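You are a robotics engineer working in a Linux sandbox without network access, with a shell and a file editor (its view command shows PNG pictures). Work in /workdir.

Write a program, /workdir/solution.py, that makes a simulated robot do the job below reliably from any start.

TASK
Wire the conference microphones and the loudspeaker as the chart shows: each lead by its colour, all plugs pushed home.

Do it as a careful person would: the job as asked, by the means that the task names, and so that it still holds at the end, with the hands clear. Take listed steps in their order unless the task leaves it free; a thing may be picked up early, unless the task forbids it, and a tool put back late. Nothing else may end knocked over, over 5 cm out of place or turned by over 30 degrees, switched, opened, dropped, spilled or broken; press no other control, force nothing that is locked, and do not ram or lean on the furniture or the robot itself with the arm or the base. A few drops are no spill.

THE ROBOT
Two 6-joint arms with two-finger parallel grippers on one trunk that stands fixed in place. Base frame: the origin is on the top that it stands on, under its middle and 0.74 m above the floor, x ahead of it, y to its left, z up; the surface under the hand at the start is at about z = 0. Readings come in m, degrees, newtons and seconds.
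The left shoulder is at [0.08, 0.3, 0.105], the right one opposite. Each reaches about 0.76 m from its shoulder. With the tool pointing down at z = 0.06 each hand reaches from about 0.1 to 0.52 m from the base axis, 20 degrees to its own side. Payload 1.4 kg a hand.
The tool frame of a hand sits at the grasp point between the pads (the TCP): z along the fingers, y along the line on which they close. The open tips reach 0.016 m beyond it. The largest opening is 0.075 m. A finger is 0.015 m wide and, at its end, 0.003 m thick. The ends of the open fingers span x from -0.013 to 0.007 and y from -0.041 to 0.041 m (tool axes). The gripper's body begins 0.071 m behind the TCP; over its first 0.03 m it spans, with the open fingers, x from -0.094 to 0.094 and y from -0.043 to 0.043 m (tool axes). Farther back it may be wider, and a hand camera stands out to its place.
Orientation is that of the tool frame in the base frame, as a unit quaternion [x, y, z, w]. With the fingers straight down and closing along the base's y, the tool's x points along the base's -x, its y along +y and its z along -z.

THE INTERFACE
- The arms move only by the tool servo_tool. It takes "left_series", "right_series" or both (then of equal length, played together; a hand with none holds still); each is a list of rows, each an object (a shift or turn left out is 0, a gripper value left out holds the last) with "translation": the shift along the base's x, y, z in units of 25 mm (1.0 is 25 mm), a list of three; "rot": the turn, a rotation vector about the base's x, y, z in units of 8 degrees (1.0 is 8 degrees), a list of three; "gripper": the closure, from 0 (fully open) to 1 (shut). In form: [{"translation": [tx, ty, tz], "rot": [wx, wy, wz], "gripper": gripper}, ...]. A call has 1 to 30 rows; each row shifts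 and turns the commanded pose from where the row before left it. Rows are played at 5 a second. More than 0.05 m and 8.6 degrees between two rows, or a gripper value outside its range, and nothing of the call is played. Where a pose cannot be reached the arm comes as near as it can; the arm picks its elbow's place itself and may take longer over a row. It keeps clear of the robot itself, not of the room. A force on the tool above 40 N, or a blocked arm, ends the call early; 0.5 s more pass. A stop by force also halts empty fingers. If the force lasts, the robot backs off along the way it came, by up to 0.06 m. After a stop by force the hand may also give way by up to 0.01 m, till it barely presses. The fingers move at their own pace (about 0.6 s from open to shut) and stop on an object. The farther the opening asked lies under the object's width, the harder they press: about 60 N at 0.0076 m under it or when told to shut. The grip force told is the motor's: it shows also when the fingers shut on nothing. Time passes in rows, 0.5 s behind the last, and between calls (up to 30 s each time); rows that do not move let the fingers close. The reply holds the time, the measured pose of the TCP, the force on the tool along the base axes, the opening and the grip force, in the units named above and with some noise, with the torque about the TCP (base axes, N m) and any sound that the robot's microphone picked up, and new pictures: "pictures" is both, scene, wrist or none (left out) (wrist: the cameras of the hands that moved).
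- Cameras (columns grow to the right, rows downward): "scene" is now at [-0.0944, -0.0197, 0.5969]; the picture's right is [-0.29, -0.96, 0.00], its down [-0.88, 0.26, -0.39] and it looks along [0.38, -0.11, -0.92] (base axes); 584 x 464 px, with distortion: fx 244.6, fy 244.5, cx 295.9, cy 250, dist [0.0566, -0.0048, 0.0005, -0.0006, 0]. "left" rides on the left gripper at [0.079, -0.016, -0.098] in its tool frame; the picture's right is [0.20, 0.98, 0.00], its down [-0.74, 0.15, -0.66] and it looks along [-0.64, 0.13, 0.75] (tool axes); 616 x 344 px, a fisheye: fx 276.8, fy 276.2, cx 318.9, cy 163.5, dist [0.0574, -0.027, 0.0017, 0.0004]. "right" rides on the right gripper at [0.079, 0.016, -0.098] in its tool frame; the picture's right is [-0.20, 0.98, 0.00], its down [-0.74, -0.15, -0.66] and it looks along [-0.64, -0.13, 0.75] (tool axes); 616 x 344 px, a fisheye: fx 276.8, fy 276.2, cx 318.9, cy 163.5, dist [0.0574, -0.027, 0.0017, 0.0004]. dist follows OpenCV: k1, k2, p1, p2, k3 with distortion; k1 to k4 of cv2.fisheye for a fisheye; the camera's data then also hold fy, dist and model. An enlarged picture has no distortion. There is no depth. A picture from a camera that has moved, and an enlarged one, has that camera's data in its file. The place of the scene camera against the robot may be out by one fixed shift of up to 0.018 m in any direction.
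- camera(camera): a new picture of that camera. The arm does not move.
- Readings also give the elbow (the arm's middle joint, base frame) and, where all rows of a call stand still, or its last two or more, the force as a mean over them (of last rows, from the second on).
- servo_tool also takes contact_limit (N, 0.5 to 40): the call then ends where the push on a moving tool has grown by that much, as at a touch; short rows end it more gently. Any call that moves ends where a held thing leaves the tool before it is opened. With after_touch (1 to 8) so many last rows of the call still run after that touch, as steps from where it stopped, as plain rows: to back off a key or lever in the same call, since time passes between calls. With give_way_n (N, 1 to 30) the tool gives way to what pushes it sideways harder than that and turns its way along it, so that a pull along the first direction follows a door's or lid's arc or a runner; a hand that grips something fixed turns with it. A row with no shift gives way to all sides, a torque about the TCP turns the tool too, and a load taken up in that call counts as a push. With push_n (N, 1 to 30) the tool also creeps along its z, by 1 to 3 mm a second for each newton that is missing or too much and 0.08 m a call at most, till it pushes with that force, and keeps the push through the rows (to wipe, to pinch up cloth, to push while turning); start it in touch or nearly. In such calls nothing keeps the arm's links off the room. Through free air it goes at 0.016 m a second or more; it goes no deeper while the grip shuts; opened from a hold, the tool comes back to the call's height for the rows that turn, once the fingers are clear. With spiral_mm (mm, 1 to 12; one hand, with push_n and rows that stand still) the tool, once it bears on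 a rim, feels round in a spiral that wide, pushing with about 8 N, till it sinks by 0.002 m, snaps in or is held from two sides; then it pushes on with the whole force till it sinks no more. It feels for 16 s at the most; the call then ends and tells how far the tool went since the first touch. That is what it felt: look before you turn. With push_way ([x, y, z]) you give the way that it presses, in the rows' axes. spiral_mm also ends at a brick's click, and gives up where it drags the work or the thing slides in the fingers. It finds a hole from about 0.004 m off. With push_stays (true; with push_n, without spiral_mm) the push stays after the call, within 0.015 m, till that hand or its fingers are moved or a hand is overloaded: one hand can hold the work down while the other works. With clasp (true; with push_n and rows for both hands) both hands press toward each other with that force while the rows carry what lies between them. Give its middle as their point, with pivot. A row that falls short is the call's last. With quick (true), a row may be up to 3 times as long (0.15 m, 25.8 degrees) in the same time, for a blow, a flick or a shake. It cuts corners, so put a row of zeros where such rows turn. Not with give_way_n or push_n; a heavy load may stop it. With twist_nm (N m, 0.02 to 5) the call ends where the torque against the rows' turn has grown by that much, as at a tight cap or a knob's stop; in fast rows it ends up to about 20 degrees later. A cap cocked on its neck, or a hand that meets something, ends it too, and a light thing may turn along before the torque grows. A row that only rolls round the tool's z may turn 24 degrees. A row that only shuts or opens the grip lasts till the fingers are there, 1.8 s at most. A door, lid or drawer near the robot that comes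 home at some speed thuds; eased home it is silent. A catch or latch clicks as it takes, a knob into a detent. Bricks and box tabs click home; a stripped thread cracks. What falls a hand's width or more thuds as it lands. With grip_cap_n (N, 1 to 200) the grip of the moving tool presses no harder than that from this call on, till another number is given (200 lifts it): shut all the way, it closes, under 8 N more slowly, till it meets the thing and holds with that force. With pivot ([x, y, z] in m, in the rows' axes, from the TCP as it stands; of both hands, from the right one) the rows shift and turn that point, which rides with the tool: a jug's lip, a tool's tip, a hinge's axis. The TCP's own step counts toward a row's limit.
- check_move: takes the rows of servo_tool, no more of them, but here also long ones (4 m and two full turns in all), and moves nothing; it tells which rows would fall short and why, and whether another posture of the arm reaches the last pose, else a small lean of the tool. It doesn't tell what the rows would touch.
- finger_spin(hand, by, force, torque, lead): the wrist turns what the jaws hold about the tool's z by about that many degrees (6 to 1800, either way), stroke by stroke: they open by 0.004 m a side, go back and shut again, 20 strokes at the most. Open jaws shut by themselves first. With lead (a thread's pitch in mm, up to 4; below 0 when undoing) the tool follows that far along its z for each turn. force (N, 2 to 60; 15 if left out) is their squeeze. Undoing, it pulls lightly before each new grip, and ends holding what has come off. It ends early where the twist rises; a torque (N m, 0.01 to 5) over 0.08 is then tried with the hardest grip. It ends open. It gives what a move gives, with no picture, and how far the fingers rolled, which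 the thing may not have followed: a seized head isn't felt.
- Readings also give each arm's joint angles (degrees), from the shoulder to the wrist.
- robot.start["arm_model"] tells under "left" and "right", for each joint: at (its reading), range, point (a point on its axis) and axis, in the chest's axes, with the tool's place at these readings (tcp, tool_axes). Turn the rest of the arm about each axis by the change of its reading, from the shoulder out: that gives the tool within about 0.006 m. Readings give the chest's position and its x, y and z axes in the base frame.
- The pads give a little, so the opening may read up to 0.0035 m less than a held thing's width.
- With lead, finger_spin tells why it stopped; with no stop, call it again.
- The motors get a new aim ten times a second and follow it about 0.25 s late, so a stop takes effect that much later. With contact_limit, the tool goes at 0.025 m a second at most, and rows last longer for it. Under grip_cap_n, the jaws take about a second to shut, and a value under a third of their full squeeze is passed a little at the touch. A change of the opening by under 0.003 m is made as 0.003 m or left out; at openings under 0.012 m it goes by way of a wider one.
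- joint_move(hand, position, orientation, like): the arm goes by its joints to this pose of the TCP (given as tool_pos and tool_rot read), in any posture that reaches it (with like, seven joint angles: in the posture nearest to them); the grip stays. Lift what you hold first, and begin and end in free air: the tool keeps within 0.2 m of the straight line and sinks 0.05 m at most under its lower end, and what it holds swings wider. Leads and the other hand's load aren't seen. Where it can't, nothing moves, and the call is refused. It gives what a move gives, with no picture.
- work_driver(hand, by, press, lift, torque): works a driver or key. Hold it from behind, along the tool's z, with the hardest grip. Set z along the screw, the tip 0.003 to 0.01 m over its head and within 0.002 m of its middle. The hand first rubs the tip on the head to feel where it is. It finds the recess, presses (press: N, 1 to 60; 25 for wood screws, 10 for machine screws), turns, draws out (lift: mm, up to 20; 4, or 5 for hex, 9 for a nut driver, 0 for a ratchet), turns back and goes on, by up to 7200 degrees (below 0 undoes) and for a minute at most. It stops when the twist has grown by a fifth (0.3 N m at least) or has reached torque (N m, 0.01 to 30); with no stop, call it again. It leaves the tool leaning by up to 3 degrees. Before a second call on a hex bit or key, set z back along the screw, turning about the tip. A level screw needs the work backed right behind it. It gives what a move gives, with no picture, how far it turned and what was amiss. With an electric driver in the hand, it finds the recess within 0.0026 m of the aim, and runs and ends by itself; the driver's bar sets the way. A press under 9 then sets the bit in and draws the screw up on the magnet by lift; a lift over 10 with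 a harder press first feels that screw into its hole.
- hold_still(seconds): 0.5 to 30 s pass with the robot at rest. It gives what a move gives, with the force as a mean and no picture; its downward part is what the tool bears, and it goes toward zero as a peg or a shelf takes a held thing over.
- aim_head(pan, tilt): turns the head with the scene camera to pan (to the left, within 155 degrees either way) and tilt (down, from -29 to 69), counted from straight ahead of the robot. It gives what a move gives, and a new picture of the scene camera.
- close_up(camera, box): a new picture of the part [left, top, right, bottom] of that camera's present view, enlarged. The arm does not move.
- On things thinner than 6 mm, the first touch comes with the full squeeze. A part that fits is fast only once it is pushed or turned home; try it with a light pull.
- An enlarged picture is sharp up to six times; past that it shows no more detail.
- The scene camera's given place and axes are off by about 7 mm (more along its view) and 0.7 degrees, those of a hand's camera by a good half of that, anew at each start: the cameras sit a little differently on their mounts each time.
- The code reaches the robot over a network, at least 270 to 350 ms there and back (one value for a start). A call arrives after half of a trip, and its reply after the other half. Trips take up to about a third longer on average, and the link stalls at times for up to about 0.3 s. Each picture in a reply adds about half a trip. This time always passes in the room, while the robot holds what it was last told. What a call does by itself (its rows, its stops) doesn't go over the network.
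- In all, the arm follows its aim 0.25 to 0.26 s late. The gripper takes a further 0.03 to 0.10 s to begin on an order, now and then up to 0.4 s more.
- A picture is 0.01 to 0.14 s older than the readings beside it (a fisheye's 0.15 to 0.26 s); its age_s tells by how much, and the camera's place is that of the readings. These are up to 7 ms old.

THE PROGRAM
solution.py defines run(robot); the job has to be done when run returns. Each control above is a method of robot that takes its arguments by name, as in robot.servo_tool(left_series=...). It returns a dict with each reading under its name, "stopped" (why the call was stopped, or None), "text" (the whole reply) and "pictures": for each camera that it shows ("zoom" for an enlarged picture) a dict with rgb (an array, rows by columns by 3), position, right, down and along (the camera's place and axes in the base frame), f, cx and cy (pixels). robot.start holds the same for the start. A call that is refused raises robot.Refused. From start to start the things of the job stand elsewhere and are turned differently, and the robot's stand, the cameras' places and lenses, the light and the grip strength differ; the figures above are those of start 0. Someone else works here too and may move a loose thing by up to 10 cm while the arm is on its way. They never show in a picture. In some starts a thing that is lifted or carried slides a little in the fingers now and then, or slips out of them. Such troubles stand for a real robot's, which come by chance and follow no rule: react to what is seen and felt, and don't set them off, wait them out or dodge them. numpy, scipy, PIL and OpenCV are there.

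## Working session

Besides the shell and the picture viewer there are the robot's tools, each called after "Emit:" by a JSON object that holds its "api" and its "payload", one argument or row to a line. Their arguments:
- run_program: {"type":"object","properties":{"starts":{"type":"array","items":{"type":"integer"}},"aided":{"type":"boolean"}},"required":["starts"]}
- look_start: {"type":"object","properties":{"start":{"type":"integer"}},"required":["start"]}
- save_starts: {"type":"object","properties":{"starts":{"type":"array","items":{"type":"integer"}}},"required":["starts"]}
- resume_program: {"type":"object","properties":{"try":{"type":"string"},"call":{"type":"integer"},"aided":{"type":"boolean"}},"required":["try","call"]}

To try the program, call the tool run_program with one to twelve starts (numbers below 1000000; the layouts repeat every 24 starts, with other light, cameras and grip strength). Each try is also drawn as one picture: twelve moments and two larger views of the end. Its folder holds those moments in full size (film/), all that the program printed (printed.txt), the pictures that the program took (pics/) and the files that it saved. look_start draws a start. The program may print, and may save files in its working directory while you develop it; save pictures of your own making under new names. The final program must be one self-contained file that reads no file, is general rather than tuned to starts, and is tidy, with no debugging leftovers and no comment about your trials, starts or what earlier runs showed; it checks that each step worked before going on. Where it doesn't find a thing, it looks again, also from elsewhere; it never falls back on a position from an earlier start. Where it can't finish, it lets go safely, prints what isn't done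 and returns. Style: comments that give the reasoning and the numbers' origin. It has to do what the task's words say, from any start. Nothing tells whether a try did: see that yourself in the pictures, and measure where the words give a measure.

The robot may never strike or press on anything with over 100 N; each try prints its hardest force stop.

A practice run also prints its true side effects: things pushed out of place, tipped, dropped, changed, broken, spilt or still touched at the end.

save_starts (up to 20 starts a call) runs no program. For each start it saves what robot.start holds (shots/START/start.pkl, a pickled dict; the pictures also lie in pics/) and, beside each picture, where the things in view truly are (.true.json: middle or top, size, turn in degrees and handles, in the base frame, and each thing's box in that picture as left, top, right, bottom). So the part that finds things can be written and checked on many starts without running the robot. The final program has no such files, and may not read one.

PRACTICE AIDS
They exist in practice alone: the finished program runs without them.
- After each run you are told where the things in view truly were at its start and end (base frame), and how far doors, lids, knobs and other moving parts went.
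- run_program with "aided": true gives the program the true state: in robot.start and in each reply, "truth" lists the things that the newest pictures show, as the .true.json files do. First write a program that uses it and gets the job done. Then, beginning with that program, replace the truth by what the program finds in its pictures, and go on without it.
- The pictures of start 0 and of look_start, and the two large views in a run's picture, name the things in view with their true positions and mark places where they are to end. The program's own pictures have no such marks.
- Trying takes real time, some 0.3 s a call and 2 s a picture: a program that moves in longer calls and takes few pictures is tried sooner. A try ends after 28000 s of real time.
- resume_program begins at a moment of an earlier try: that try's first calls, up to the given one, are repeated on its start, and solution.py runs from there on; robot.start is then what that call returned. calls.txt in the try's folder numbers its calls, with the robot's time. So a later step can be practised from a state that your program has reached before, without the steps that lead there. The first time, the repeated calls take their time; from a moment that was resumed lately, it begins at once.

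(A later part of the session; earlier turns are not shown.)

```bash
cd /workdir && wc -l src/*.py && cat src/00_head.py src/10_arm.py src/20_rig.py
```

```text
   128 src/00_head.py
   145 src/10_arm.py
   142 src/20_rig.py
   100 src/30_view.py
   302 src/40_fit.py
   139 src/50_units.py
    56 src/55_chart.py
   115 src/60_bench.py
   394 src/70_plan.py
   113 src/80_sight.py
   275 src/85_hands.py
   133 src/87_plugging.py
   172 src/90_job.py
  2214 total
"""Wire the conference set as its chart shows.

The plugs lie flat on the table and have to go into their sockets nose down, their wide side
running from front to back.  A hand that has picked a plug off the table cannot hold it so without
its wrist meeting the goosenecks.  So each plug is re-gripped in the air:

    1. the hand that will plug it in (the worker) picks it up from above;
    2. the other hand (the helper) takes it by the nose and gives it a quarter turn;
    3. the worker takes it again from behind, by its wide faces;
    4. the worker comes at the socket from the front, pushes the plug home and tests it.

The arms' readings are off by millimetres and degrees, and a socket leaves half a millimetre of
play.  The head camera therefore only says roughly where things are.  Each grip and each insertion
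is steered by the hand's own camera, which sees the fingers and the goal in one picture.

Lengths are in metres, angles in radians, poses are 4 x 4 matrices in the base frame.
"""
import itertools
from collections import Counter
from contextlib import suppress
from copy import copy
from dataclasses import dataclass, replace

import cv2
import numpy as np
from scipy import ndimage
from scipy.optimize import least_squares
from scipy.sparse.csgraph import dijkstra
from scipy.spatial import ConvexHull, cKDTree
from scipy.spatial.transform import Rotation

MM = 1e-3
DEG = np.pi / 180
X, Y, Z = 0, 1, 2
UP = np.array([0.0, 0.0, 1.0])
HANDS = ("left", "right")
OTHER = {"left": "right", "right": "left"}
RANDOM = np.random.default_rng(0)


class Setback(Exception):
    """A step did not work; the caller tidies up and tries again."""


def persist(step, *arguments):
    """Try a step up to three times."""
    for _ in range(2):
        with suppress(Setback):
            return step(*arguments)
    return step(*arguments)


# ------------------------------------------------------------------------------------------------
# Poses.  Where it makes sense these take arrays, so that many poses are worked out at once.
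# ------------------------------------------------------------------------------------------------

def turn(axis, angle):
    """A turn about the X, Y or Z axis."""
    pose = np.tile(np.eye(4), np.shape(angle) + (1, 1))
    i, j = (axis + 1) % 3, (axis + 2) % 3
    pose[..., i, i] = pose[..., j, j] = np.cos(angle)
    pose[..., j, i] = np.sin(angle)
    pose[..., i, j] = -np.sin(angle)
    return pose


def shift(x=0.0, y=0.0, z=0.0):
    vector = np.stack(np.broadcast_arrays(x, y, z), -1)
    pose = np.tile(np.eye(4), vector.shape[:-1] + (1, 1))
    pose[..., :3, 3] = vector
    return pose


def inverse(pose):
    return np.linalg.inv(pose)


def place(pose, points):
    """Points given in the frame `pose`, in the frame that `pose` is given in."""
    points = np.asarray(points, float)
    if points.ndim == 1:
        return pose[..., :3, :3] @ points + pose[..., :3, 3]
    return points @ np.swapaxes(pose[..., :3, :3], -1, -2) + pose[..., None, :3, 3]


def from_vector(vector):
    """The pose for six numbers: a shift and a rotation vector."""
    pose = shift(*vector[:3])
    pose[:3, :3] = Rotation.from_rotvec(vector[3:]).as_matrix()
    return pose


def to_vector(pose):
    return np.r_[pose[:3, 3], Rotation.from_matrix(pose[:3, :3]).as_rotvec()]


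def gap(pose, other):
    """The distance and the angle between two poses."""
    vector = to_vector(inverse(pose) @ other)
    return length(vector[:3]), length(vector[3:])


def heading(pose):
    """Which way a pose's x axis points, seen from above."""
    return np.arctan2(pose[..., Y, X], pose[..., X, X])


def wrap(angle):
    return (angle + np.pi) % (2 * np.pi) - np.pi


def length(vectors):
    return np.linalg.norm(vectors, axis=-1)


def ramp(value, low, high):
    """0 at `low`, 1 at `high`, level beyond them."""
    return np.clip((value - low) / (high - low), 0, 1)


def choices(*values):
    """All combinations of some values, as one array for each."""
    return np.array(list(itertools.product(*values)), float).T


def grid(xs, ys, zs):
    """All points with these coordinates; a single number adds no dimension."""
    return np.squeeze(np.stack(np.meshgrid(xs, ys, zs, indexing="ij"), -1))
# ------------------------------------------------------------------------------------------------
# The arms' geometry.  Lengths and joint ranges are those of robot.start["arm_model"], restated for
# six angles: base yaw, shoulder, elbow and wrist pitch, wrist sway, roll about the fingers.
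# ------------------------------------------------------------------------------------------------

ARM_BASE = {"left": np.array([0.06, 0.3, 0.105]), "right": np.array([0.06, -0.3, 0.105])}
SHOULDER, UPPER_ARM, FOREARM, WRIST_LINK = 0.02, 0.264, 0.25224, 0.074
FOREARM_BEND = 13.76 * DEG
WRIST_TO_TOOL = turn(Y, np.pi) @ shift(0.044, 0, 0.1663)
JOINT_LOW = np.array([-148, -88, 20, -88, -88, -118]) * DEG  # the elbow is kept short of straight
JOINT_HIGH = np.array([148, 118, 175, 88, 88, 118]) * DEG


def links(hand, q):
    """The frames of the six links, each with its origin on its joint's axis, and of the tool."""
    q = np.moveaxis(q, -1, 0)
    steps = [shift(*ARM_BASE[hand]) @ turn(Z, q[0]),
             shift(x=SHOULDER) @ turn(Y, q[1]),
             shift(z=UPPER_ARM) @ turn(Y, q[2] - FOREARM_BEND),
             shift(z=FOREARM) @ turn(Y, q[3] + FOREARM_BEND - np.pi),
             shift(z=-WRIST_LINK) @ turn(X, q[4]),
             turn(Z, q[5]),
             WRIST_TO_TOOL]
    return list(itertools.accumulate(steps, np.matmul))


def tool_pose(hand, q):
    return links(hand, q)[-1]


def joints_for(hand, tool):
    """The joint angles for a tool pose, elbow up.  Out of reach, the elbow comes out straight."""
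    wrist = tool @ inverse(WRIST_TO_TOOL)
    x, y, z = np.moveaxis(wrist[..., :3, 3] - ARM_BASE[hand], -1, 0)
    yaw = np.arctan2(y, x)
    axes = turn(Z, -yaw) @ wrist
    pitch = np.arctan2(axes[..., X, Z], axes[..., Z, Z])
    sway = np.arcsin(np.clip(-axes[..., Y, Z], -1, 1))
    roll = np.arctan2(axes[..., Y, X], axes[..., Y, Y])
    out = np.hypot(x, y) - SHOULDER + WRIST_LINK * np.sin(pitch)
    up = z + WRIST_LINK * np.cos(pitch)
    cosine = (out ** 2 + up ** 2 - UPPER_ARM ** 2 - FOREARM ** 2) / (2 * UPPER_ARM * FOREARM)
    bend = np.arccos(np.clip(cosine, -1, 1))
    shoulder = np.arctan2(out, up) - np.arctan2(FOREARM * np.sin(bend),
                                                UPPER_ARM + FOREARM * np.cos(bend))
    elbow = bend + FOREARM_BEND
    return np.stack([yaw, shoulder, elbow, wrap(pitch + np.pi - shoulder - elbow), sway, roll], -1)


def joint_room(q):
    """How far the nearest joint is from the end of its range."""
    return np.minimum(q - JOINT_LOW, JOINT_HIGH - q).min(-1)


def nearest_joints(hand, tool):
    """Joint angles for a tool pose; near the end of a joint's range the tool may have to lean."""
    low, high = JOINT_LOW + 2 * DEG, JOINT_HIGH - 2 * DEG
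    result = least_squares(lambda q: to_vector(inverse(tool) @ tool_pose(hand, q))
                           / np.repeat([3 * MM, 15 * DEG], 3),
                           np.clip(joints_for(hand, tool), low, high), bounds=(low, high))
    if length(result.fun) > 1:
        raise Setback(f"the {hand} arm does not reach")
    return result.x


def jacobian(hand, q, point):
    """How a point that rides on the tool shifts (3 rows) and turns (3 rows) with each joint."""
    frames = np.array(links(hand, q)[:6])
    axes = frames[range(6), :3, [Z, Y, Y, Y, X, Z]]
    return np.hstack([np.cross(axes, point - frames[:, :3, 3]), axes]).T


# The arm's bulk as balls (x, y, z, radius in mm) by link: the hand from the robot's description,
# the rest as measured in the head camera's pictures.
ARM_BALLS = {
    0: [(0, 0, 0, 60)],
    1: [(0, 0, z, 48) for z in (60, 130, 200, 264)],
    2: [(-35, 0, 60, 48), (-30, 0, 110, 42), (-20, 0, 160, 40), (-10, 0, 210, 40)],
    3: [(0, 0, 0, 46), (35, 0, -35, 36), (38, 0, -74, 38)],
}
HAND_BALLS = np.array([(-44, 0, -166, 38), (-44, 0, -125, 36), (87, 0, -107, 32), (50, 0, -115, 16),
                       (15, 0, -120, 18), (-85, -20, -72, 20), (-85, 20, -72, 20)]
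                      + [(x, y, -88, 22) for x in (-76, -44, -12) for y in (-25, 25)]) * MM
# A finger is a wedge; y counts outward from its pad.  Its edge on the camera's side runs along the
# tool's z, the other slants back at 45 degrees.
FINGER_BALLS = np.array([(3, 1.5, 14, 2), (-4, 1.5, 14, 2), (2, 2.5, 7, 3), (-9, 2.5, 7, 3),
                         (1, 4, -3, 4.5), (-17, 4, -3, 4.5), (0, 5, -16, 6), (-14, 5, -16, 6),
                         (-28, 5, -16, 6), (-4, 6, -34, 10), (-38, 6, -32, 10), (-8, 9, -56, 14),
                         (-48, 9, -50, 14), (-66, 10, -66, 14)]) * MM
FINGER_CORNERS = np.array([(x, y, z) for xs, ys, z in (((-5, 5), (0, 3), 16),
                                                       ((-80, 7), (0, 24), -71))
                           for x in xs for y in ys]) * MM
NO_LOAD = np.zeros((0, 4))


def fingers(points, opening):
    """Points on one finger, as they lie on each of the two in the tool frame."""
    return [(points[:, :3] + [0, opening / 2, 0]) * [1, side, 1] for side in (1, -1)]


def hand_balls(opening, load=NO_LOAD):
    """The centres (in the tool frame) and radii of the balls for a hand and what it holds."""
    balls = np.vstack([HAND_BALLS, load] + [np.c_[finger, FINGER_BALLS[:, 3]]
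                                            for finger in fingers(FINGER_BALLS, opening)])
    return balls[:, :3], balls[:, 3]


def arm_balls(hand, q, opening, load=NO_LOAD):
    """The same for a whole arm, in the base frame."""
    frames = links(hand, q)
    groups = [(frames[link], np.array(balls)[:, :3] * MM, np.array(balls)[:, 3] * MM)
              for link, balls in ARM_BALLS.items()] + [(frames[-1], *hand_balls(opening, load))]
    return (np.concatenate([place(frame, centres) for frame, centres, _ in groups], -2),
            np.concatenate([radii for _, _, radii in groups]))


def line_distance(points, start, end):
    """How far points lie from the stretch between two others."""
    start, way = start[..., None, :], (end - start)[..., None, :]
    share = np.clip(((points - start) * way).sum(-1) / (way ** 2).sum(-1), 0, 1)
    return length(points - start - share[..., None] * way)


def line_clearance(tool, start, end):
    """How far a gripper's body and its camera keep from the stretch between two points."""
    return (line_distance(place(tool, HAND_BALLS[:, :3]), start, end) - HAND_BALLS[:, 3]).min(-1)


def foot_clearance(hand, tool):
    """The robot keeps a hand 0.075 m from the axis of its own arm's foot."""
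    return line_clearance(tool, ARM_BASE[hand] * [1, 1, 0], ARM_BASE[hand]) - 0.075


def ball_clearance(balls, others):
    """The narrowest gap between two sets of balls."""
    (a, a_radii), (b, b_radii) = balls, others
    square = ((a ** 2).sum(-1)[..., :, None] + (b ** 2).sum(-1)[..., None, :]
              - 2 * a @ np.swapaxes(b, -1, -2))
    return (np.sqrt(np.abs(square)) - a_radii[..., :, None] - b_radii[..., None, :]).min((-1, -2))


def box_distance(points, pose, half):
    """How far points lie outside a box (below 0: inside)."""
    beyond = np.abs(place(inverse(pose), points)) - half
    return length(np.maximum(beyond, 0)) + np.minimum(beyond.max(-1), 0)
# ------------------------------------------------------------------------------------------------
# Driving the arms
# ------------------------------------------------------------------------------------------------

FULL_OPENING = 0.075
ROW_SHIFT, ROW_TURN = 0.025, 8 * DEG  # the units of servo_tool's rows
LONGEST_ROW = (0.048, 8.4 * DEG)
# Measured on the arms: a sliding joint trails its command by this much, through friction ...
JOINT_LAG = np.array([0.45, 1.35, 1.05, 1.05, 1.25, 0.75]) * DEG
# ... and a blocked one presses with this many N m for each radian that the command lies ahead.
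JOINT_STIFFNESS = np.array([80, 80, 80, 10, 10, 10])


class Rig:
    """The robot with its latest readings, and the joint angles that each arm was last told."""

    def __init__(self, robot):
        self.robot = robot
        self.reading = robot.start
        self.cameras = dict(robot.start["pictures"])
        self.told = {hand: self.joints(hand) for hand in HANDS}
        self.snaps = 0  # how many have been heard
        self.lag = dict.fromkeys(HANDS, JOINT_LAG)
        self.load = {hand: NO_LOAD for hand in HANDS}  # balls in the tool frame
        self.mount = {hand: inverse(self.tool(hand)) @ View(self.cameras[hand]).pose
                      for hand in HANDS}  # the hand cameras' poses in their tool frames

    def call(self, control, **arguments):
        try:
            reply = getattr(self.robot, control)(**arguments)
        except self.robot.Refused as refusal:
            raise Setback(f"{control} was refused: {refusal}") from refusal
        if "left_tool_pos" in reply:
            self.reading = reply
        self.cameras.update(reply["pictures"])
        self.snaps += any(sound in str(reply.get("heard")) for sound in ("snap", "click"))
        return reply

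    def tool(self, hand):
        pose = shift(*self.reading[hand + "_tool_pos"])
        pose[:3, :3] = Rotation.from_quat(self.reading[hand + "_tool_rot"]).as_matrix()
        return pose

    def joints(self, hand):
        """Worked out from the tool's pose, which is read more finely than the angles are."""
        return joints_for(hand, self.tool(hand))

    def opening(self, hand):
        return self.reading[hand + "_opening"]

    def touches(self, hand):
        """In free air, the joints' friction shows as up to some 8 N."""
        return length(self.reading[hand + "_force"]) > 10

    def balls(self, hand, q=None):
        """An arm's bulk with what it holds, as it stands or at other joint angles."""
        q = self.joints(hand) if q is None else q
        return arm_balls(hand, q, self.opening(hand), self.load[hand])

    def finger_solids(self, hand, tool=None):
        tool = self.tool(hand) if tool is None else tool
        return [place(tool, finger) for finger in fingers(FINGER_CORNERS, self.opening(hand))]

    def play(self, hand, commands, opening=None, **options):
        """Send joint angles, a row for each (more where one would be too long)."""
        poses = [tool_pose(hand, self.told[hand])]
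        for q in np.clip(commands, JOINT_LOW, JOINT_HIGH):
            for count in itertools.count(2):
                steps = tool_pose(hand, np.linspace(self.told[hand], q, count))
                if np.all(np.array([gap(a, b) for a, b in zip(steps, steps[1:])]) < LONGEST_ROW):
                    break
            poses += list(steps[1:])
            self.told[hand] = q
        rows = [{"translation": ((b - a)[:3, 3] / ROW_SHIFT).tolist(),
                 "rot": (to_vector(b @ inverse(a))[3:] / ROW_TURN).tolist()}
                for a, b in zip(poses, poses[1:])]
        if opening is not None:
            rows[0]["gripper"] = 1 - opening / FULL_OPENING
        for first in range(0, len(rows), 30):
            reply = self.call("servo_tool", **{hand + "_series": rows[first:first + 30]}, **options)
            if reply["stopped"]:
                self.told[hand] = self.joints(hand)
                raise Setback(reply["stopped"])

    def ways(self, hand, path):
        """Which way (-1, 0, 1) each joint turns in each step of a path."""
        steps = np.diff(np.vstack([self.joints(hand), path]), axis=0)
        return np.where(np.abs(steps) > 0.01 * DEG, np.sign(steps), 0)

    def follow(self, hand, path, opening=None):
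        """Move through free air along a path of joint angles, a row for each.

        Each joint's command leads by its lag.  At the end the lead is taken back: the joint stays
        where friction holds it, without creeping on.  What is then still missing corrects the lag,
        and the record of what the arm was told, which drifts as the rows add up.
        """
        ways = self.ways(hand, path)
        commands = path + ways * self.lag[hand]
        self.play(hand, [*commands, commands[-1], commands[-1], path[-1]], opening)
        missing = (path[-1] - self.joints(hand)) * (not self.touches(hand))
        self.told[hand] = self.told[hand] - 0.4 * np.clip(missing, -2 * DEG, 2 * DEG)
        lag = self.lag[hand] + 0.4 * ways[-1] * np.clip(missing, -0.3 * DEG, 0.3 * DEG)
        self.lag[hand] = np.clip(lag, 0.4 * JOINT_LAG, 1.6 * JOINT_LAG)

    def glide(self, hand, goal, pace=0.012, opening=None):
        """Take the tool straight to a pose, by `pace` metres a row at most."""
        start = self.tool(hand)
        vector = to_vector(inverse(start) @ tool_pose(hand, nearest_joints(hand, goal)))
        count = int(max(length(vector[:3]) / pace, length(vector[3:]) / (5 * DEG))) + 1
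        tools = np.array([start @ from_vector(vector * (k + 1) / count) for k in range(count)])
        self.follow(hand, np.clip(joints_for(hand, tools), JOINT_LOW, JOINT_HIGH), opening)

    def grip(self, hand, opening):
        """Open or shut the fingers; gives the opening that they come to."""
        self.play(hand, [self.told[hand]] * 2, opening)
        return self.opening(hand)

    def stroke(self, hand, tools, point, forces):
        """Move through tool poses, a row for each, while a point on the tool presses with forces."""
        path = joints_for(hand, tools)
        commands = path + self.ways(hand, path) * self.lag[hand]
        commands += [force_lead(hand, q, point, force) for q, force in zip(path, forces)]
        self.play(hand, [*commands, commands[-1], commands[-1]])

    def press(self, hand, point, force):
        """Press with a point on the tool, from wherever it stands."""
        q = self.joints(hand)
        goal = q + force_lead(hand, q, point, force)
        self.play(hand, [(self.told[hand] + goal) / 2, goal, goal])


def force_lead(hand, q, point, force):
    """How far the joints' commands must lie ahead for a point (tool frame) to exert a force."""
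    return force @ jacobian(hand, q, place(tool_pose(hand, q), point))[:3] / JOINT_STIFFNESS


def joint_line(hand, start, goal, pace=0.03, pace_angle=7 * DEG):
    """Even steps from one set of joint angles to another, without the first."""
    probe = tool_pose(hand, np.linspace(start, goal, 9))
    distance = length(np.diff(probe[:, :3, 3], axis=0)).sum()
    count = int(max(distance / pace, np.abs(goal - start).max() / pace_angle)) + 1
    return np.linspace(start, goal, count + 1)[1:]
```

```bash
cd /workdir && cat src/90_job.py
```

```text
# ------------------------------------------------------------------------------------------------
# The job
# ------------------------------------------------------------------------------------------------

TRIES = 10  # for each lead; after half of them the other leads get their turn first


class Lead:
    """One try at plugging in those ends of a lead that are still loose."""

    def __init__(self, job, colour):
        self.rig, self.bench, self.lookout, self.hands = job.rig, job.bench, job.lookout, job.hands
        self.plug = self.hands.plug = Plug(colour)
        self.sockets = job.sockets(colour)
        self.whim = min(job.tries[colour], 4)
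        middle = np.mean([self.bench.socket(key)[:3, 3] for key in self.sockets], 0)
        self.front = np.r_[middle[:2] - 0.12 * self.bench.row[:2, X], PLUG_RADIUS]  # on the table
        self.note_anchor()

    def note_anchor(self):
        self.hands.anchor = next((place(self.bench.socket(key) @ SEATED, TAIL)
                                  for key in self.sockets if key in self.bench.plugged), None)

    def empty_sockets(self, worker):
        """That nearer the helper comes first: the hands will have to meet within a cable of it."""
        return sorted((key for key in self.sockets if key not in self.bench.plugged),
                      key=lambda key: length(self.bench.socket(key)[:3, 3] - ARM_BASE[OTHER[worker]]))

    def pick_up(self, poses, onward):
        """Pick up one of some plugs; `onward` gives the cost of going on, by hand and part."""
        def plan(hand, pose):
            bench = self.bench.beside(self.rig.balls(OTHER[hand]))
            return plan_pick(bench, hand, self.plug, pose, onward[hand], self.whim)

        if not poses:
            raise Setback(f"no loose {self.plug.colour} plug is in sight")
        pick = cheapest(plan(hand, pose) for hand in onward for pose in poses)
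        if pick.cost == np.inf:
            raise Setback(f"the {self.plug.colour} plug cannot be got at")
        self.lookout.duds.append(pick.pose[:3, 3])
        part = self.hands.pick(pick, plan)
        self.lookout.duds.pop()
        return pick.hand, part

    def fetch(self):
        """Bring a plug into a hand that reaches the sockets, gripped for plugging; gives that hand."""
        bench, hands, plug = self.bench, self.hands, self.plug
        costs = {hand: self.whim * RANDOM.random() + sum(plan_plugging(bench, hand, plug, key)[0]
                                                         for key in self.empty_sockets(hand))
                 for hand in HANDS}
        detour = DETOUR + min(costs.values())
        poses = self.lookout.loose_plugs(plug, self.front, 2 if hands.anchor is None else 1)
        hand, part = self.pick_up(poses, {
            hand: {"body": min(costs[hand], detour), "nose": costs[OTHER[hand]] + 1, "boot": detour}
            for hand in HANDS})
        if part == "nose":
            self.hand_over(OTHER[hand])
            return OTHER[hand]
        if part == "boot" or costs[hand] > detour:
            raise Setback(f"the {plug.colour} plug has to be laid down better first")
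        final = plan_plugging(bench, hand, plug, self.empty_sockets(hand)[0])[1]
        hands.pass_to(OTHER[hand], plan_regrip(bench, plug, hand, inverse(hands.held[hand]), final,
                                               hands.anchor, self.front), "nose")
        self.hand_over(hand)
        return hand

    def hand_over(self, worker):
        """The helper, who holds a plug by its nose, gives it to the worker."""
        hands, helper = self.hands, OTHER[worker]
        final = plan_plugging(self.bench, worker, self.plug, self.empty_sockets(worker)[0])[1]
        hands.pass_to(worker, plan_meeting(self.bench, self.plug, worker, final,
                                           inverse(hands.held[helper]), hands.anchor, self.front),
                      "body")
        hands.rest(helper)

    def fetch_far_end(self, worker):
        """Bring the other plug into the helper's hand.

        Left loose, it would be dragged up against the units, where no hand gets at it.
        """
        hands, helper = self.hands, OTHER[worker]
        hands.clear(helper)
        hands.check_hold(worker, hand_view(self.rig, worker, 0.45, 0.15))
        spot = hands.lay_out(worker, self.front)
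        self.pick_up(self.lookout.loose_plugs(self.plug, spot, 1, further=0), {helper: {"nose": 0}})

    def connect(self):
        bench, hands = self.bench, self.hands
        worker = self.fetch()
        helper = OTHER[worker]
        if hands.anchor is None:
            persist(self.fetch_far_end, worker)
            plugging = Plugging(hands, worker, self.empty_sockets(worker)[0])
            waiting = plan_waiting(bench, helper, hands.held[helper], plugging.key,
                                   plugging.tool_for(0, 0, 0))
            hands.travel_together({worker: plugging.lookout(0),
                                   helper: nearest_joints(helper, waiting)})
            plugging.run(0)
            self.note_anchor()
            hands.rest(worker)
            self.hand_over(worker)
        key, = self.empty_sockets(worker)
        away = (bench.socket(key)[:3, 3] - hands.anchor) @ bench.row[:3, Y]
        Plugging(hands, worker, key).run(np.sign(away))

    def tidy_up(self):
        """Lay down what is still held, and fold the arms."""
        rig, hands = self.rig, self.hands
        holding = [hand for hand in hands.held if rig.opening(hand) > 2 * MM]
        if gap(rig.tool("left"), rig.tool("right"))[0] < 0.07:  # both hold the same plug
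            holding = holding[:1]
        for hand in sorted(HANDS, key=lambda hand: hand in holding):
            if hand in holding:
                with suppress(Setback):
                    hands.lay_down(hand, self.front)
            hands.clear(hand)


class Job:
    def __init__(self, robot):
        self.rig, self.bench = Rig(robot), Bench()
        self.lookout, self.hands = Lookout(self.rig, self.bench), Hands(self.rig, self.bench)
        self.wiring = {}  # (unit, socket) -> colour
        self.tries = Counter()  # by colour

    def prepare(self):
        for hand in HANDS:
            persist(self.hands.fold, hand)
        for hand in HANDS:
            persist(self.hands.calibrate, hand)
        persist(self.lookout.find_units)
        self.wiring = persist(self.lookout.read_chart)

    def sockets(self, colour):
        return [key for key in self.wiring if self.wiring[key] == colour]

    def missing(self):
        return [key for key in self.wiring if key not in self.bench.plugged]

    def rank(self, colour):
        """The middle leads come first, which clears the table where the hands meet."""
        return (self.tries[colour] // (TRIES // 2),
                sum(length(self.bench.socket(key)[:2, 3] - BETWEEN_ARMS)
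                    for key in self.sockets(colour)))

    def work(self):
        while True:
            for unit in self.bench.units.values():
                self.lookout.review(unit)
            colour = min((self.wiring[key] for key in self.missing()), key=self.rank, default=None)
            if colour is None or self.tries[colour] == TRIES:
                return
            lead = Lead(self, colour)
            try:
                lead.connect()
            except Setback as setback:
                print(f"Setback with the {colour} lead: {setback}")
            self.tries[colour] += 1
            persist(lead.tidy_up)


def run(robot):
    job = Job(robot)
    try:
        job.prepare()
        job.work()
    except Setback as setback:
        print(f"Cannot go on: {setback}")
    if not job.wiring:
        print("Not done: no lead is plugged in")
    for key in job.missing():
        print(f"Not done: the {job.wiring[key]} lead is not in {' '.join(key)}")
```

```bash
cd /workdir && cat src/87_plugging.py
```

```text
# ------------------------------------------------------------------------------------------------
# Plugging in
# ------------------------------------------------------------------------------------------------

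# The tip comes down a little behind the hole, leaning so that its front corner is lowest, and is
# then drawn toward the robot till it drops in.  (Pushed the other way, the leaning hand would wedge
# it against the plate.)  The nose's chamfer takes care of some 2.5 mm to either side.
TOUCH_DOWN, TILT = 6.5, -6


class Plugging:
    """One plug's way into a socket.  Places are those of its tip in the socket's frame, in mm."""

    def __init__(self, hands, hand, key):
        self.hands, self.rig, self.plug = hands, hands.rig, hands.plug
        self.hand, self.key = hand, key
        self.unit = replace(hands.bench.units[key[0]])  # as this hand sees it, with its arm's errors
        self.seat = plan_seat(hands.bench, hand, self.plug, key, hands.held[hand])
        self.tilt = 0 if self.plug.is_round else TILT
        self.home = (PLUG_FACE - self.plug.tip) / MM
        self.snaps = None  # those that had been heard before this plug touched its socket

    def tool_for(self, x, y, z, tilt=0):
        return (self.unit.socket(self.key[1]) @ shift(x * MM, y * MM, z * MM) @ turn(Y, tilt * DEG)
                @ shift(z=-self.home * MM) @ self.seat @ inverse(self.hands.held[self.hand]))

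    def point(self):
        return place(self.hands.held[self.hand], [self.plug.tip, 0, 0])

    def tip(self):
        frame = inverse(self.unit.socket(self.key[1])) @ self.rig.tool(self.hand)
        return place(frame, self.point()) / MM

    def look(self, first=False):
        """Where the tip is, from one picture that shows both the plug and the unit."""
        rig, hand, unit = self.rig, self.hand, self.unit
        view = hand_view(rig, hand, 0.45, 0.15)
        self.hands.check_hold(hand, view)
        pose = rig.tool(hand) @ self.hands.held[hand]
        covers = rig.finger_solids(hand) + [place(pose, self.plug.body), place(pose, self.plug.nose)]
        guesses = (guesses_round(view, unit.pose, range(-36, 37, 12), (0, -5, 5)) if first
                   else guesses_round(view, unit.pose, (0, -7, 7)))
        fit = locate(view, unit, guesses, (20, 20, 20, 4, 4, 4), 0.04 if first else 0.015, covers)
        if fit.support < 0.45:
            raise Setback(f"the {hand} camera does not show {unit.name}")
        unit.pose = fit.pose
        return self.tip()

    def stroke(self, *stops):
        """Move through stops: (row, x, y, z, tilt, newtons toward the back, newtons upward)."""
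        rows, *columns = np.array(stops).T
        x, y, z, tilt, *forces = (np.interp(np.arange(rows[-1]) + 1, rows, each) for each in columns)
        self.rig.stroke(self.hand, self.tool_for(x, y, z, tilt), self.point(),
                        np.transpose(forces) @ self.unit.pose[:3, [X, Z]].T)

    def press(self, force):
        self.rig.press(self.hand, self.point(), -force * self.unit.pose[:3, Z])

    def aim(self, aside):
        """Hover over the socket.  Coming from `aside` wipes a cable that lies there off it."""
        with suppress(Setback):
            self.rig.glide(self.hand, self.tool_for(-4, aside, 15), 0.008)
        self.rig.glide(self.hand, self.tool_for(TOUCH_DOWN, 0, 10, self.tilt), 0.008)
        for _ in range(5):
            if np.all(np.abs(self.look() - (TOUCH_DOWN, 0, 6)) < (2.5, 1.5, 6)):
                break
            self.rig.glide(self.hand, self.tool_for(TOUCH_DOWN, 0, 5, self.tilt), 0.008)

    def enter(self, y):
        """Feel for the hole along a line, and push the plug in till it snaps."""
        self.snaps, tilt = self.rig.snaps, self.tilt
        x, _, z = self.tip()
        with suppress(Setback):
            self.stroke((0, x, y, z, tilt, 0, 0), (4, TOUCH_DOWN, y, -1, tilt, 0, 0),
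                        (7, TOUCH_DOWN, y, -2, tilt, 0.5, -3))
        x, aside, z = self.look()
        # Metal on the plate has a friction of nearly 1, so the pull is as strong as the push.
        if z > -2 and x > -1:
            with suppress(Setback):
                self.stroke((0, x, aside, -1, tilt, 0, -3), (6, 0, y, -2, tilt, -1.5, -3),
                            (16, -7, y, -3, tilt, -3.5, -3), (24, -3, y, -5, -tilt / 3, -1, -5))
            x, y, z = self.look()
        if z > -2:
            return
        if z > self.home + 8:
            with suppress(Setback):
                self.stroke((0, x, y, z, -tilt / 3, 0, -5), (8, x, y, self.home + 4, 0, 0, -5))
        persist(self.push_home)

    def push_home(self):
        """Push fits take up to 24 N, and the joints' friction swallows up to 10.

        The robot takes an arm for blocked if, at a high force, that grows by 3 N in one call.
        """
        for force in [8, 11, *np.arange(14, 36, 1.5)]:
            if self.rig.snaps == self.snaps:
                self.press(force)

    def is_home(self):
        self.press(0)
        return self.rig.snaps > self.snaps

    def withdraw(self):
        """Pull straight out, more gently than would lift the unit."""
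        x, y, z = self.tip()
        if z < 0:
            self.stroke((0, x, y, z, 0, 0, 2), (10, x, y, 0, 0, 0, 2), (14, x, y, 12, 0, 0, 0))
        else:
            self.rig.glide(self.hand, self.tool_for(x, y, 12), 0.004)

    def lookout(self, side):
        """The joint angles from which the hand first looks at the unit."""
        return nearest_joints(self.hand, self.tool_for(-50, 30 * side, 42))

    def run(self, side):
        """Put the plug in and push it home; its cable is to be kept to one `side` (1: the left)."""
        hands = self.hands
        hands.travel(self.hand, self.lookout(side))
        self.look(first=True)
        for aside, y in ((45, 0), (30, 0), (-30, 1.5), (0, -1.5)):
            self.aim(aside * side)
            with suppress(Setback):
                self.enter(y)
            if self.is_home():
                hands.bench.plugged[self.key] = self.plug.colour
                return hands.let_go(self.hand)
            with suppress(Setback):
                self.withdraw()
            if self.look()[Z] < -2:  # carrying it off would drag the unit along
                self.press(3)
                hands.let_go(self.hand)
                break
        raise Setback(f"the {self.plug.colour} plug does not snap into {' '.join(self.key)}")
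```

```bash
cd /workdir && cat src/85_hands.py
```

```text
# ------------------------------------------------------------------------------------------------
# Handling a plug
# ------------------------------------------------------------------------------------------------

# What the shut jaws read on each part, in mm: across the plug's y, across its z, and how far a
# reading may be from that.  The pads give by about a millimetre.
FLAT_WIDTHS = {"body": (16.0, 14.1, 1.6), "nose": (10.5, 7.0, 1.6), "boot": (7.0, 7.0, 4.0)}
ROUND_WIDTHS = {"body": (13.5, 13.5, 1.8), "nose": (5.2, 5.2, 1.6), "boot": (7.0, 7.0, 4.0)}


def turned_like(pose, other, angles):
    """A plug's pose, rolled by that one of some angles which brings it nearest to another."""
    options = pose @ turn(X, np.array(angles) * DEG)
    return options[(options[:, :3, :3] * other[:3, :3]).sum((1, 2)).argmax()]


def squared(held, angles):
    """A plug's pose in the tool frame after the jaws have centred it and squared it up."""
    pitch = np.arctan2(-held[Z, X], held[X, X])
    return turned_like(shift(held[X, 3], 0, held[Z, 3]) @ turn(Y, pitch), held, angles)


class Hands:
    def __init__(self, rig, bench):
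        self.rig, self.bench = rig, bench
        self.plug = None  # the shape that is being handled
        self.anchor = None  # where its cable is fast, if the other end is in
        self.held = {}  # hand -> the plug's pose in its tool frame
        self.engaged = set()  # the hands whose fingers are round the plug, open or shut
        self.mismatch = dict.fromkeys(HANDS, np.zeros(3))  # how far off a hand finds the other

    # -- moving ----------------------------------------------------------------------------------

    def fold(self, hand):
        """Lift a hand from where it starts and fold the arm, before anything is known of the room."""
        rig = self.rig
        tool, q = rig.tool(hand), rig.joints(hand)
        out = length(tool[:2, 3] - ARM_BASE[hand][:2])
        stops = [q, rest_joints(hand, q[0], out, min(tool[Z, 3] + 0.06, 0.3), 12 * DEG),
                 rest_joints(hand, q[0], out, 0.3, 40 * DEG), rest_joints(hand)]
        rig.follow(hand, np.vstack([joint_line(hand, a, b) for a, b in zip(stops, stops[1:])]))

    def calibrate(self, hand):
        """Find how the camera sits on a hand, against one background after another."""
        rig = self.rig
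        for pitch, yaw in ((58, 0), (72, 0), (50, 0), (85, 0), (65, 20), (65, -20)):
            posture = rest_joints(hand, yaw * DEG, 0.24, 0.37, pitch * DEG)
            rig.follow(hand, joint_line(hand, rig.joints(hand), posture), FULL_OPENING)
            backdrop = hand_view(rig, hand, 0.27, 0.07)
            sightings = []
            for opening in (0.04, 0.012):
                opening = rig.grip(hand, opening)
                view = hand_view(rig, hand, 0.27, 0.07)
                sightings.append((view, rig.tool(hand), opening, fingertip_pixels(view, backdrop)))
            rig.grip(hand, FULL_OPENING)
            fix = None if any(s[-1] is None for s in sightings) else fit_mount(sightings)
            if fix is not None:
                rig.mount[hand] = fix @ rig.mount[hand]
                rig.follow(hand, joint_line(hand, rig.joints(hand), rest_joints(hand)))
                return
        raise Setback(f"the {hand} camera does not show its fingertips")

    def tail(self, hand, q=None):
        """Where the cable leaves a held plug, as the arm stands or at other joint angles."""
        tool = self.rig.tool(hand) if q is None else tool_pose(hand, q)
        return place(tool @ self.held[hand], TAIL)

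    def other_end(self, hand):
        """Where the far end of a hand's cable is fast: in a socket or in the other hand."""
        return self.tail(OTHER[hand]) if OTHER[hand] in self.held else self.anchor

    def route(self, hand, goal, alone=False):
        """A free way to joint angles; with a plug, a slow one within its cable's reach."""
        rig, end = self.rig, self.other_end(hand)

        def room(q):
            balls = rig.balls(hand, q)
            gaps = [self.bench.clearance(balls), foot_clearance(hand, tool_pose(hand, q))]
            if not alone:
                gaps.append(ball_clearance(balls, rig.balls(OTHER[hand])))
            if not alone and hand in self.held and end is not None:
                tail = self.tail(hand, q)  # the cable must not get caught behind the camera
                gaps += [LEASH + 0.04 - length(tail - end),
                         line_clearance(tool_pose(hand, q), tail, end) + 0.02]
            return np.min(gaps, 0)

        return plan_route(hand, rig.joints(hand), goal, room, 0.015 if hand in self.held else 0.03)

    def travel(self, hand, goal, opening=None):
        if np.abs(goal - self.rig.joints(hand)).max() > 1.5 * DEG:
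            self.rig.follow(hand, self.route(hand, goal), opening)

    def travel_together(self, goals):
        """Carry both plugs of a lead.  The hands go by turns, each as far as the other lets it."""
        rig = self.rig
        paths = {hand: self.route(hand, goal, alone=True) for hand, goal in goals.items()}
        for wanted in np.repeat([0.05, 0.03, 0.01], 6):
            for hand, path in paths.items():
                room = np.minimum(ball_clearance(rig.balls(hand, path), rig.balls(OTHER[hand])),
                                  LEASH + 0.04 - length(self.tail(hand, path) - self.other_end(hand)))
                count = np.cumprod(room > wanted).sum()
                if count:
                    rig.follow(hand, path[:count])
                    paths[hand] = path[count:]
        if any(len(path) for path in paths.values()):
            raise Setback("the hands are in each other's way")

    def stand_off(self, hand, tool):
        self.travel(hand, nearest_joints(hand, tool @ STAND_OFF), LOOK_OPENING)

    def rest(self, hand):
        self.travel(hand, rest_joints(hand))

    def lay_out(self, hand, near):
        """Lift a lead clear of all others and lay it out straight; gives where its far end lands."""
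        tools, spot = plan_lay_out(self.bench, hand, self.plug, near)
        stops = joints_for(hand, tools)
        self.travel(hand, stops[0])
        self.rig.call("hold_still", seconds=2)  # for the lead to stop swinging
        self.rig.follow(hand, np.vstack([joint_line(hand, a, b, 0.015)
                                         for a, b in zip(stops, stops[1:])]))
        return spot

    # -- gripping --------------------------------------------------------------------------------

    def look_at_plug(self, hand, guess, reach=0.012, enough=0.7, rolls=(0,)):
        """The plug's fit in a hand's camera, when it may be `reach` from a guess."""
        view, covers = hand_view(self.rig, hand, 0.3 + 5 * reach, 0.15), self.rig.finger_solids(hand)
        fits = [seek_plug(view, self.plug, guess @ turn(X, roll * DEG), covers, reach, enough)
                for roll in rolls]
        fit = max(fits, key=lambda fit: fit.support + 0.02 * (fit is fits[0]))
        if fit.support < 0.4:
            raise Setback(f"the {hand} camera does not show the {self.plug.colour} plug")
        return fit

    def track(self, hand, before):
        """Look again after a short move.

        A poor fit, as with the cable right behind the plug, is mostly wrong in size and thus in
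        distance.  That is therefore weighed against what the fit before has said.
        """
        fit = self.look_at_plug(hand, before.pose)
        eye = (self.rig.tool(hand) @ self.rig.mount[hand])[:3, 3]
        ray = fit.pose[:3, 3] - eye
        doubt = 0.8 * ramp(before.support - fit.support, 0.03, 0.2)
        pose = shift(*doubt * ray * (length(before.pose[:3, 3] - eye) / length(ray) - 1)) @ fit.pose
        if np.any(np.greater(gap(before.pose, pose), (0.03, 40 * DEG))):
            raise Setback(f"the plug has moved away from the {hand} hand")
        return Fit(pose, max(fit.support, before.support - 0.04))

    def close_in(self, hand, seen, hold, opening=NEAR_OPENING):
        """Steer the open jaws round a plug that was `seen` from afar; gives its pose."""
        rig, tips = self.rig, shift(z=FINGERTIP[0, Z])
        self.engaged.add(hand)
        fit = Fit(seen.pose, seen.support - 0.15)
        for back, play in ((0.02, (5 * MM, 0.11 * opening, 6 * MM)), (0, (2 * MM, 3 * MM, 2 * MM))):
            for patience in (0.8, 1, 1.25, 1.5):
                rig.glide(hand, fit.pose @ hold @ shift(z=-back), opening=opening)
                fit = self.track(hand, fit)
                miss = inverse(rig.tool(hand) @ tips) @ fit.pose @ hold @ shift(z=-back) @ tips
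                miss = max(*np.abs(miss[:3, 3]) / play, length(to_vector(miss)[3:]) / (6 * DEG))
                if miss < patience:
                    break
            if miss > 2.2:
                raise Setback(f"the {hand} hand does not get to the plug")
        return fit.pose

    def take(self, hand, pose, part):
        """Shut the jaws on a part of the plug; their opening shows which way round it is."""
        rig = self.rig
        held = inverse(rig.tool(hand)) @ pose
        width = rig.grip(hand, 0.0) / MM
        *widths, leeway = (ROUND_WIDTHS if self.plug.is_round else FLAT_WIDTHS)[part]
        off = np.abs(width - np.array(widths))
        if off.min() > leeway:
            raise Setback(f"the {hand} hand shut on {width:.1f} mm, not on a plug's {part}")
        self.hold(hand, squared(held, [90 * k for k in range(4) if off[k % 2] == off.min()]))

    def hold(self, hand, held):
        self.held[hand] = held
        axis = place(held, grid(np.linspace(-0.03, self.plug.tip - 0.005, 7), 0, 0))
        self.rig.load[hand] = np.c_[axis, np.full(len(axis), PLUG_RADIUS)]

    def check_hold(self, hand, view):
        """Follow a plug that has slid in the jaws: along the pads, or turning between them.

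        Its own cable, or a glint, can draw a fit aside, so the pose from the time of the grip is
        kept unless another one fits clearly better.
        """
        tool, covers = self.rig.tool(hand), self.rig.finger_solids(hand)
        pose = tool @ self.held[hand]
        fit = fit_outline(view, self.plug, pose, (0.01, 0.1, 0.01, 0.01, 0.01, 0.01), 0, covers,
                          axes=tool)
        if fit.support < 0.85:
            pads = tool @ shift(z=0.01)
            turned = pads @ turn(Y, np.array([0, -15, 15, -30, 30]) * DEG) @ inverse(pads) @ pose
            slid = locate(view, self.plug, turned, (2, 0.1, 2, 0.01, 2, 0.01), 0.009, covers, tool)
            if slid.support > max(fit.support + 0.1, 0.6):
                fit = slid
                self.hold(hand, inverse(tool) @ slid.pose)
        if fit.support < 0.3:
            raise Setback(f"the {self.plug.colour} plug is no longer in place in the fingers")

    def let_go(self, hand, opening=NEAR_OPENING):
        """Open the jaws and draw them straight back."""
        rig = self.rig
        if rig.opening(hand) < opening - 10 * MM:
            rig.grip(hand, opening)
        self.held.pop(hand, None)
        self.engaged.discard(hand)
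        rig.load[hand] = NO_LOAD
        path = joints_for(hand, rig.tool(hand) @ shift(z=np.linspace(-0.01, -0.06, 6)))
        rig.follow(hand, np.clip(path, JOINT_LOW, JOINT_HIGH))

    def clear(self, hand):
        if hand in self.engaged:
            self.let_go(hand)
        self.rest(hand)

    def lay_down(self, hand, near):
        bench = self.bench.beside(self.rig.balls(OTHER[hand]))
        tool = plan_lay_down(bench, hand, self.plug, self.held[hand], near, self.other_end(hand))
        self.travel(hand, nearest_joints(hand, shift(z=0.03) @ tool))
        self.rig.glide(hand, tool, 0.005)
        self.let_go(hand)

    def pick(self, pick, plan):
        """Pick up a plug.  If from close by it proves to lie otherwise, `plan` makes a new pick."""
        rig, hand = self.rig, pick.hand
        rolls = (0,) if self.plug.is_round else (0, 90)  # the head camera cannot tell these apart
        for _ in range(3):
            self.stand_off(hand, pick.pose @ pick.grasp)
            seen = self.look_at_plug(hand, pick.pose, 0.035, 0.8, rolls)
            if gap(seen.pose, pick.pose)[1] < 16 * DEG:
                break
            pose = shift(*(pick.pose - seen.pose)[:3, 3]) @ seen.pose
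            pose[Z, 3] -= min(place(pose, self.plug.corners)[:, Z].min(), 0)
            pick = plan(hand, pose)
            if pick.cost == np.inf:
                raise Setback(f"the {hand} hand cannot get at the {self.plug.colour} plug")
        seen = self.close_in(hand, seen, pick.grasp, pick.opening)
        self.take(hand, seen, pick.part)
        if gap(seen, pick.pose)[0] < 0.035:  # else somebody has moved it
            self.bench.correct((seen - pick.pose)[:3, 3] * [0.3, 0.3, 0])
        rig.glide(hand, shift(z=0.05) @ rig.tool(hand))
        return pick.part

    def pass_to(self, taker, meeting, part):
        rig, giver = self.rig, OTHER[taker]
        if meeting.cost == np.inf:
            raise Setback("the hands cannot meet")
        self.held[giver] = turned_like(self.held[giver], inverse(meeting.grasps[giver]),
                                       self.plug.alike)
        self.travel(giver, nearest_joints(giver, meeting.pose @ inverse(self.held[giver])))
        for last_try in (False, True):
            pose = rig.tool(giver) @ self.held[giver]
            guess = shift(*self.mismatch[taker]) @ pose
            self.stand_off(taker, guess @ meeting.grasps[taker])
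            self.plug.jaws = rig.finger_solids(giver, inverse(self.held[giver]))
            try:
                seen = self.look_at_plug(taker, guess, 0.035)
                seen = self.close_in(taker, seen, meeting.grasps[taker])
                self.take(taker, seen, part)
                break
            except Setback:
                if last_try or rig.opening(giver) < 2 * MM:
                    raise
            finally:
                self.plug.jaws = ()
            self.let_go(taker)
            with suppress(Setback):  # a plug that is held by its nose may be hidden by the fingers
                self.check_hold(giver, hand_view(rig, giver, 0.45, 0.15))
        error = 0.8 * (seen - pose)[:3, 3]
        self.mismatch = {taker: error, giver: -error}
        self.let_go(giver)
```

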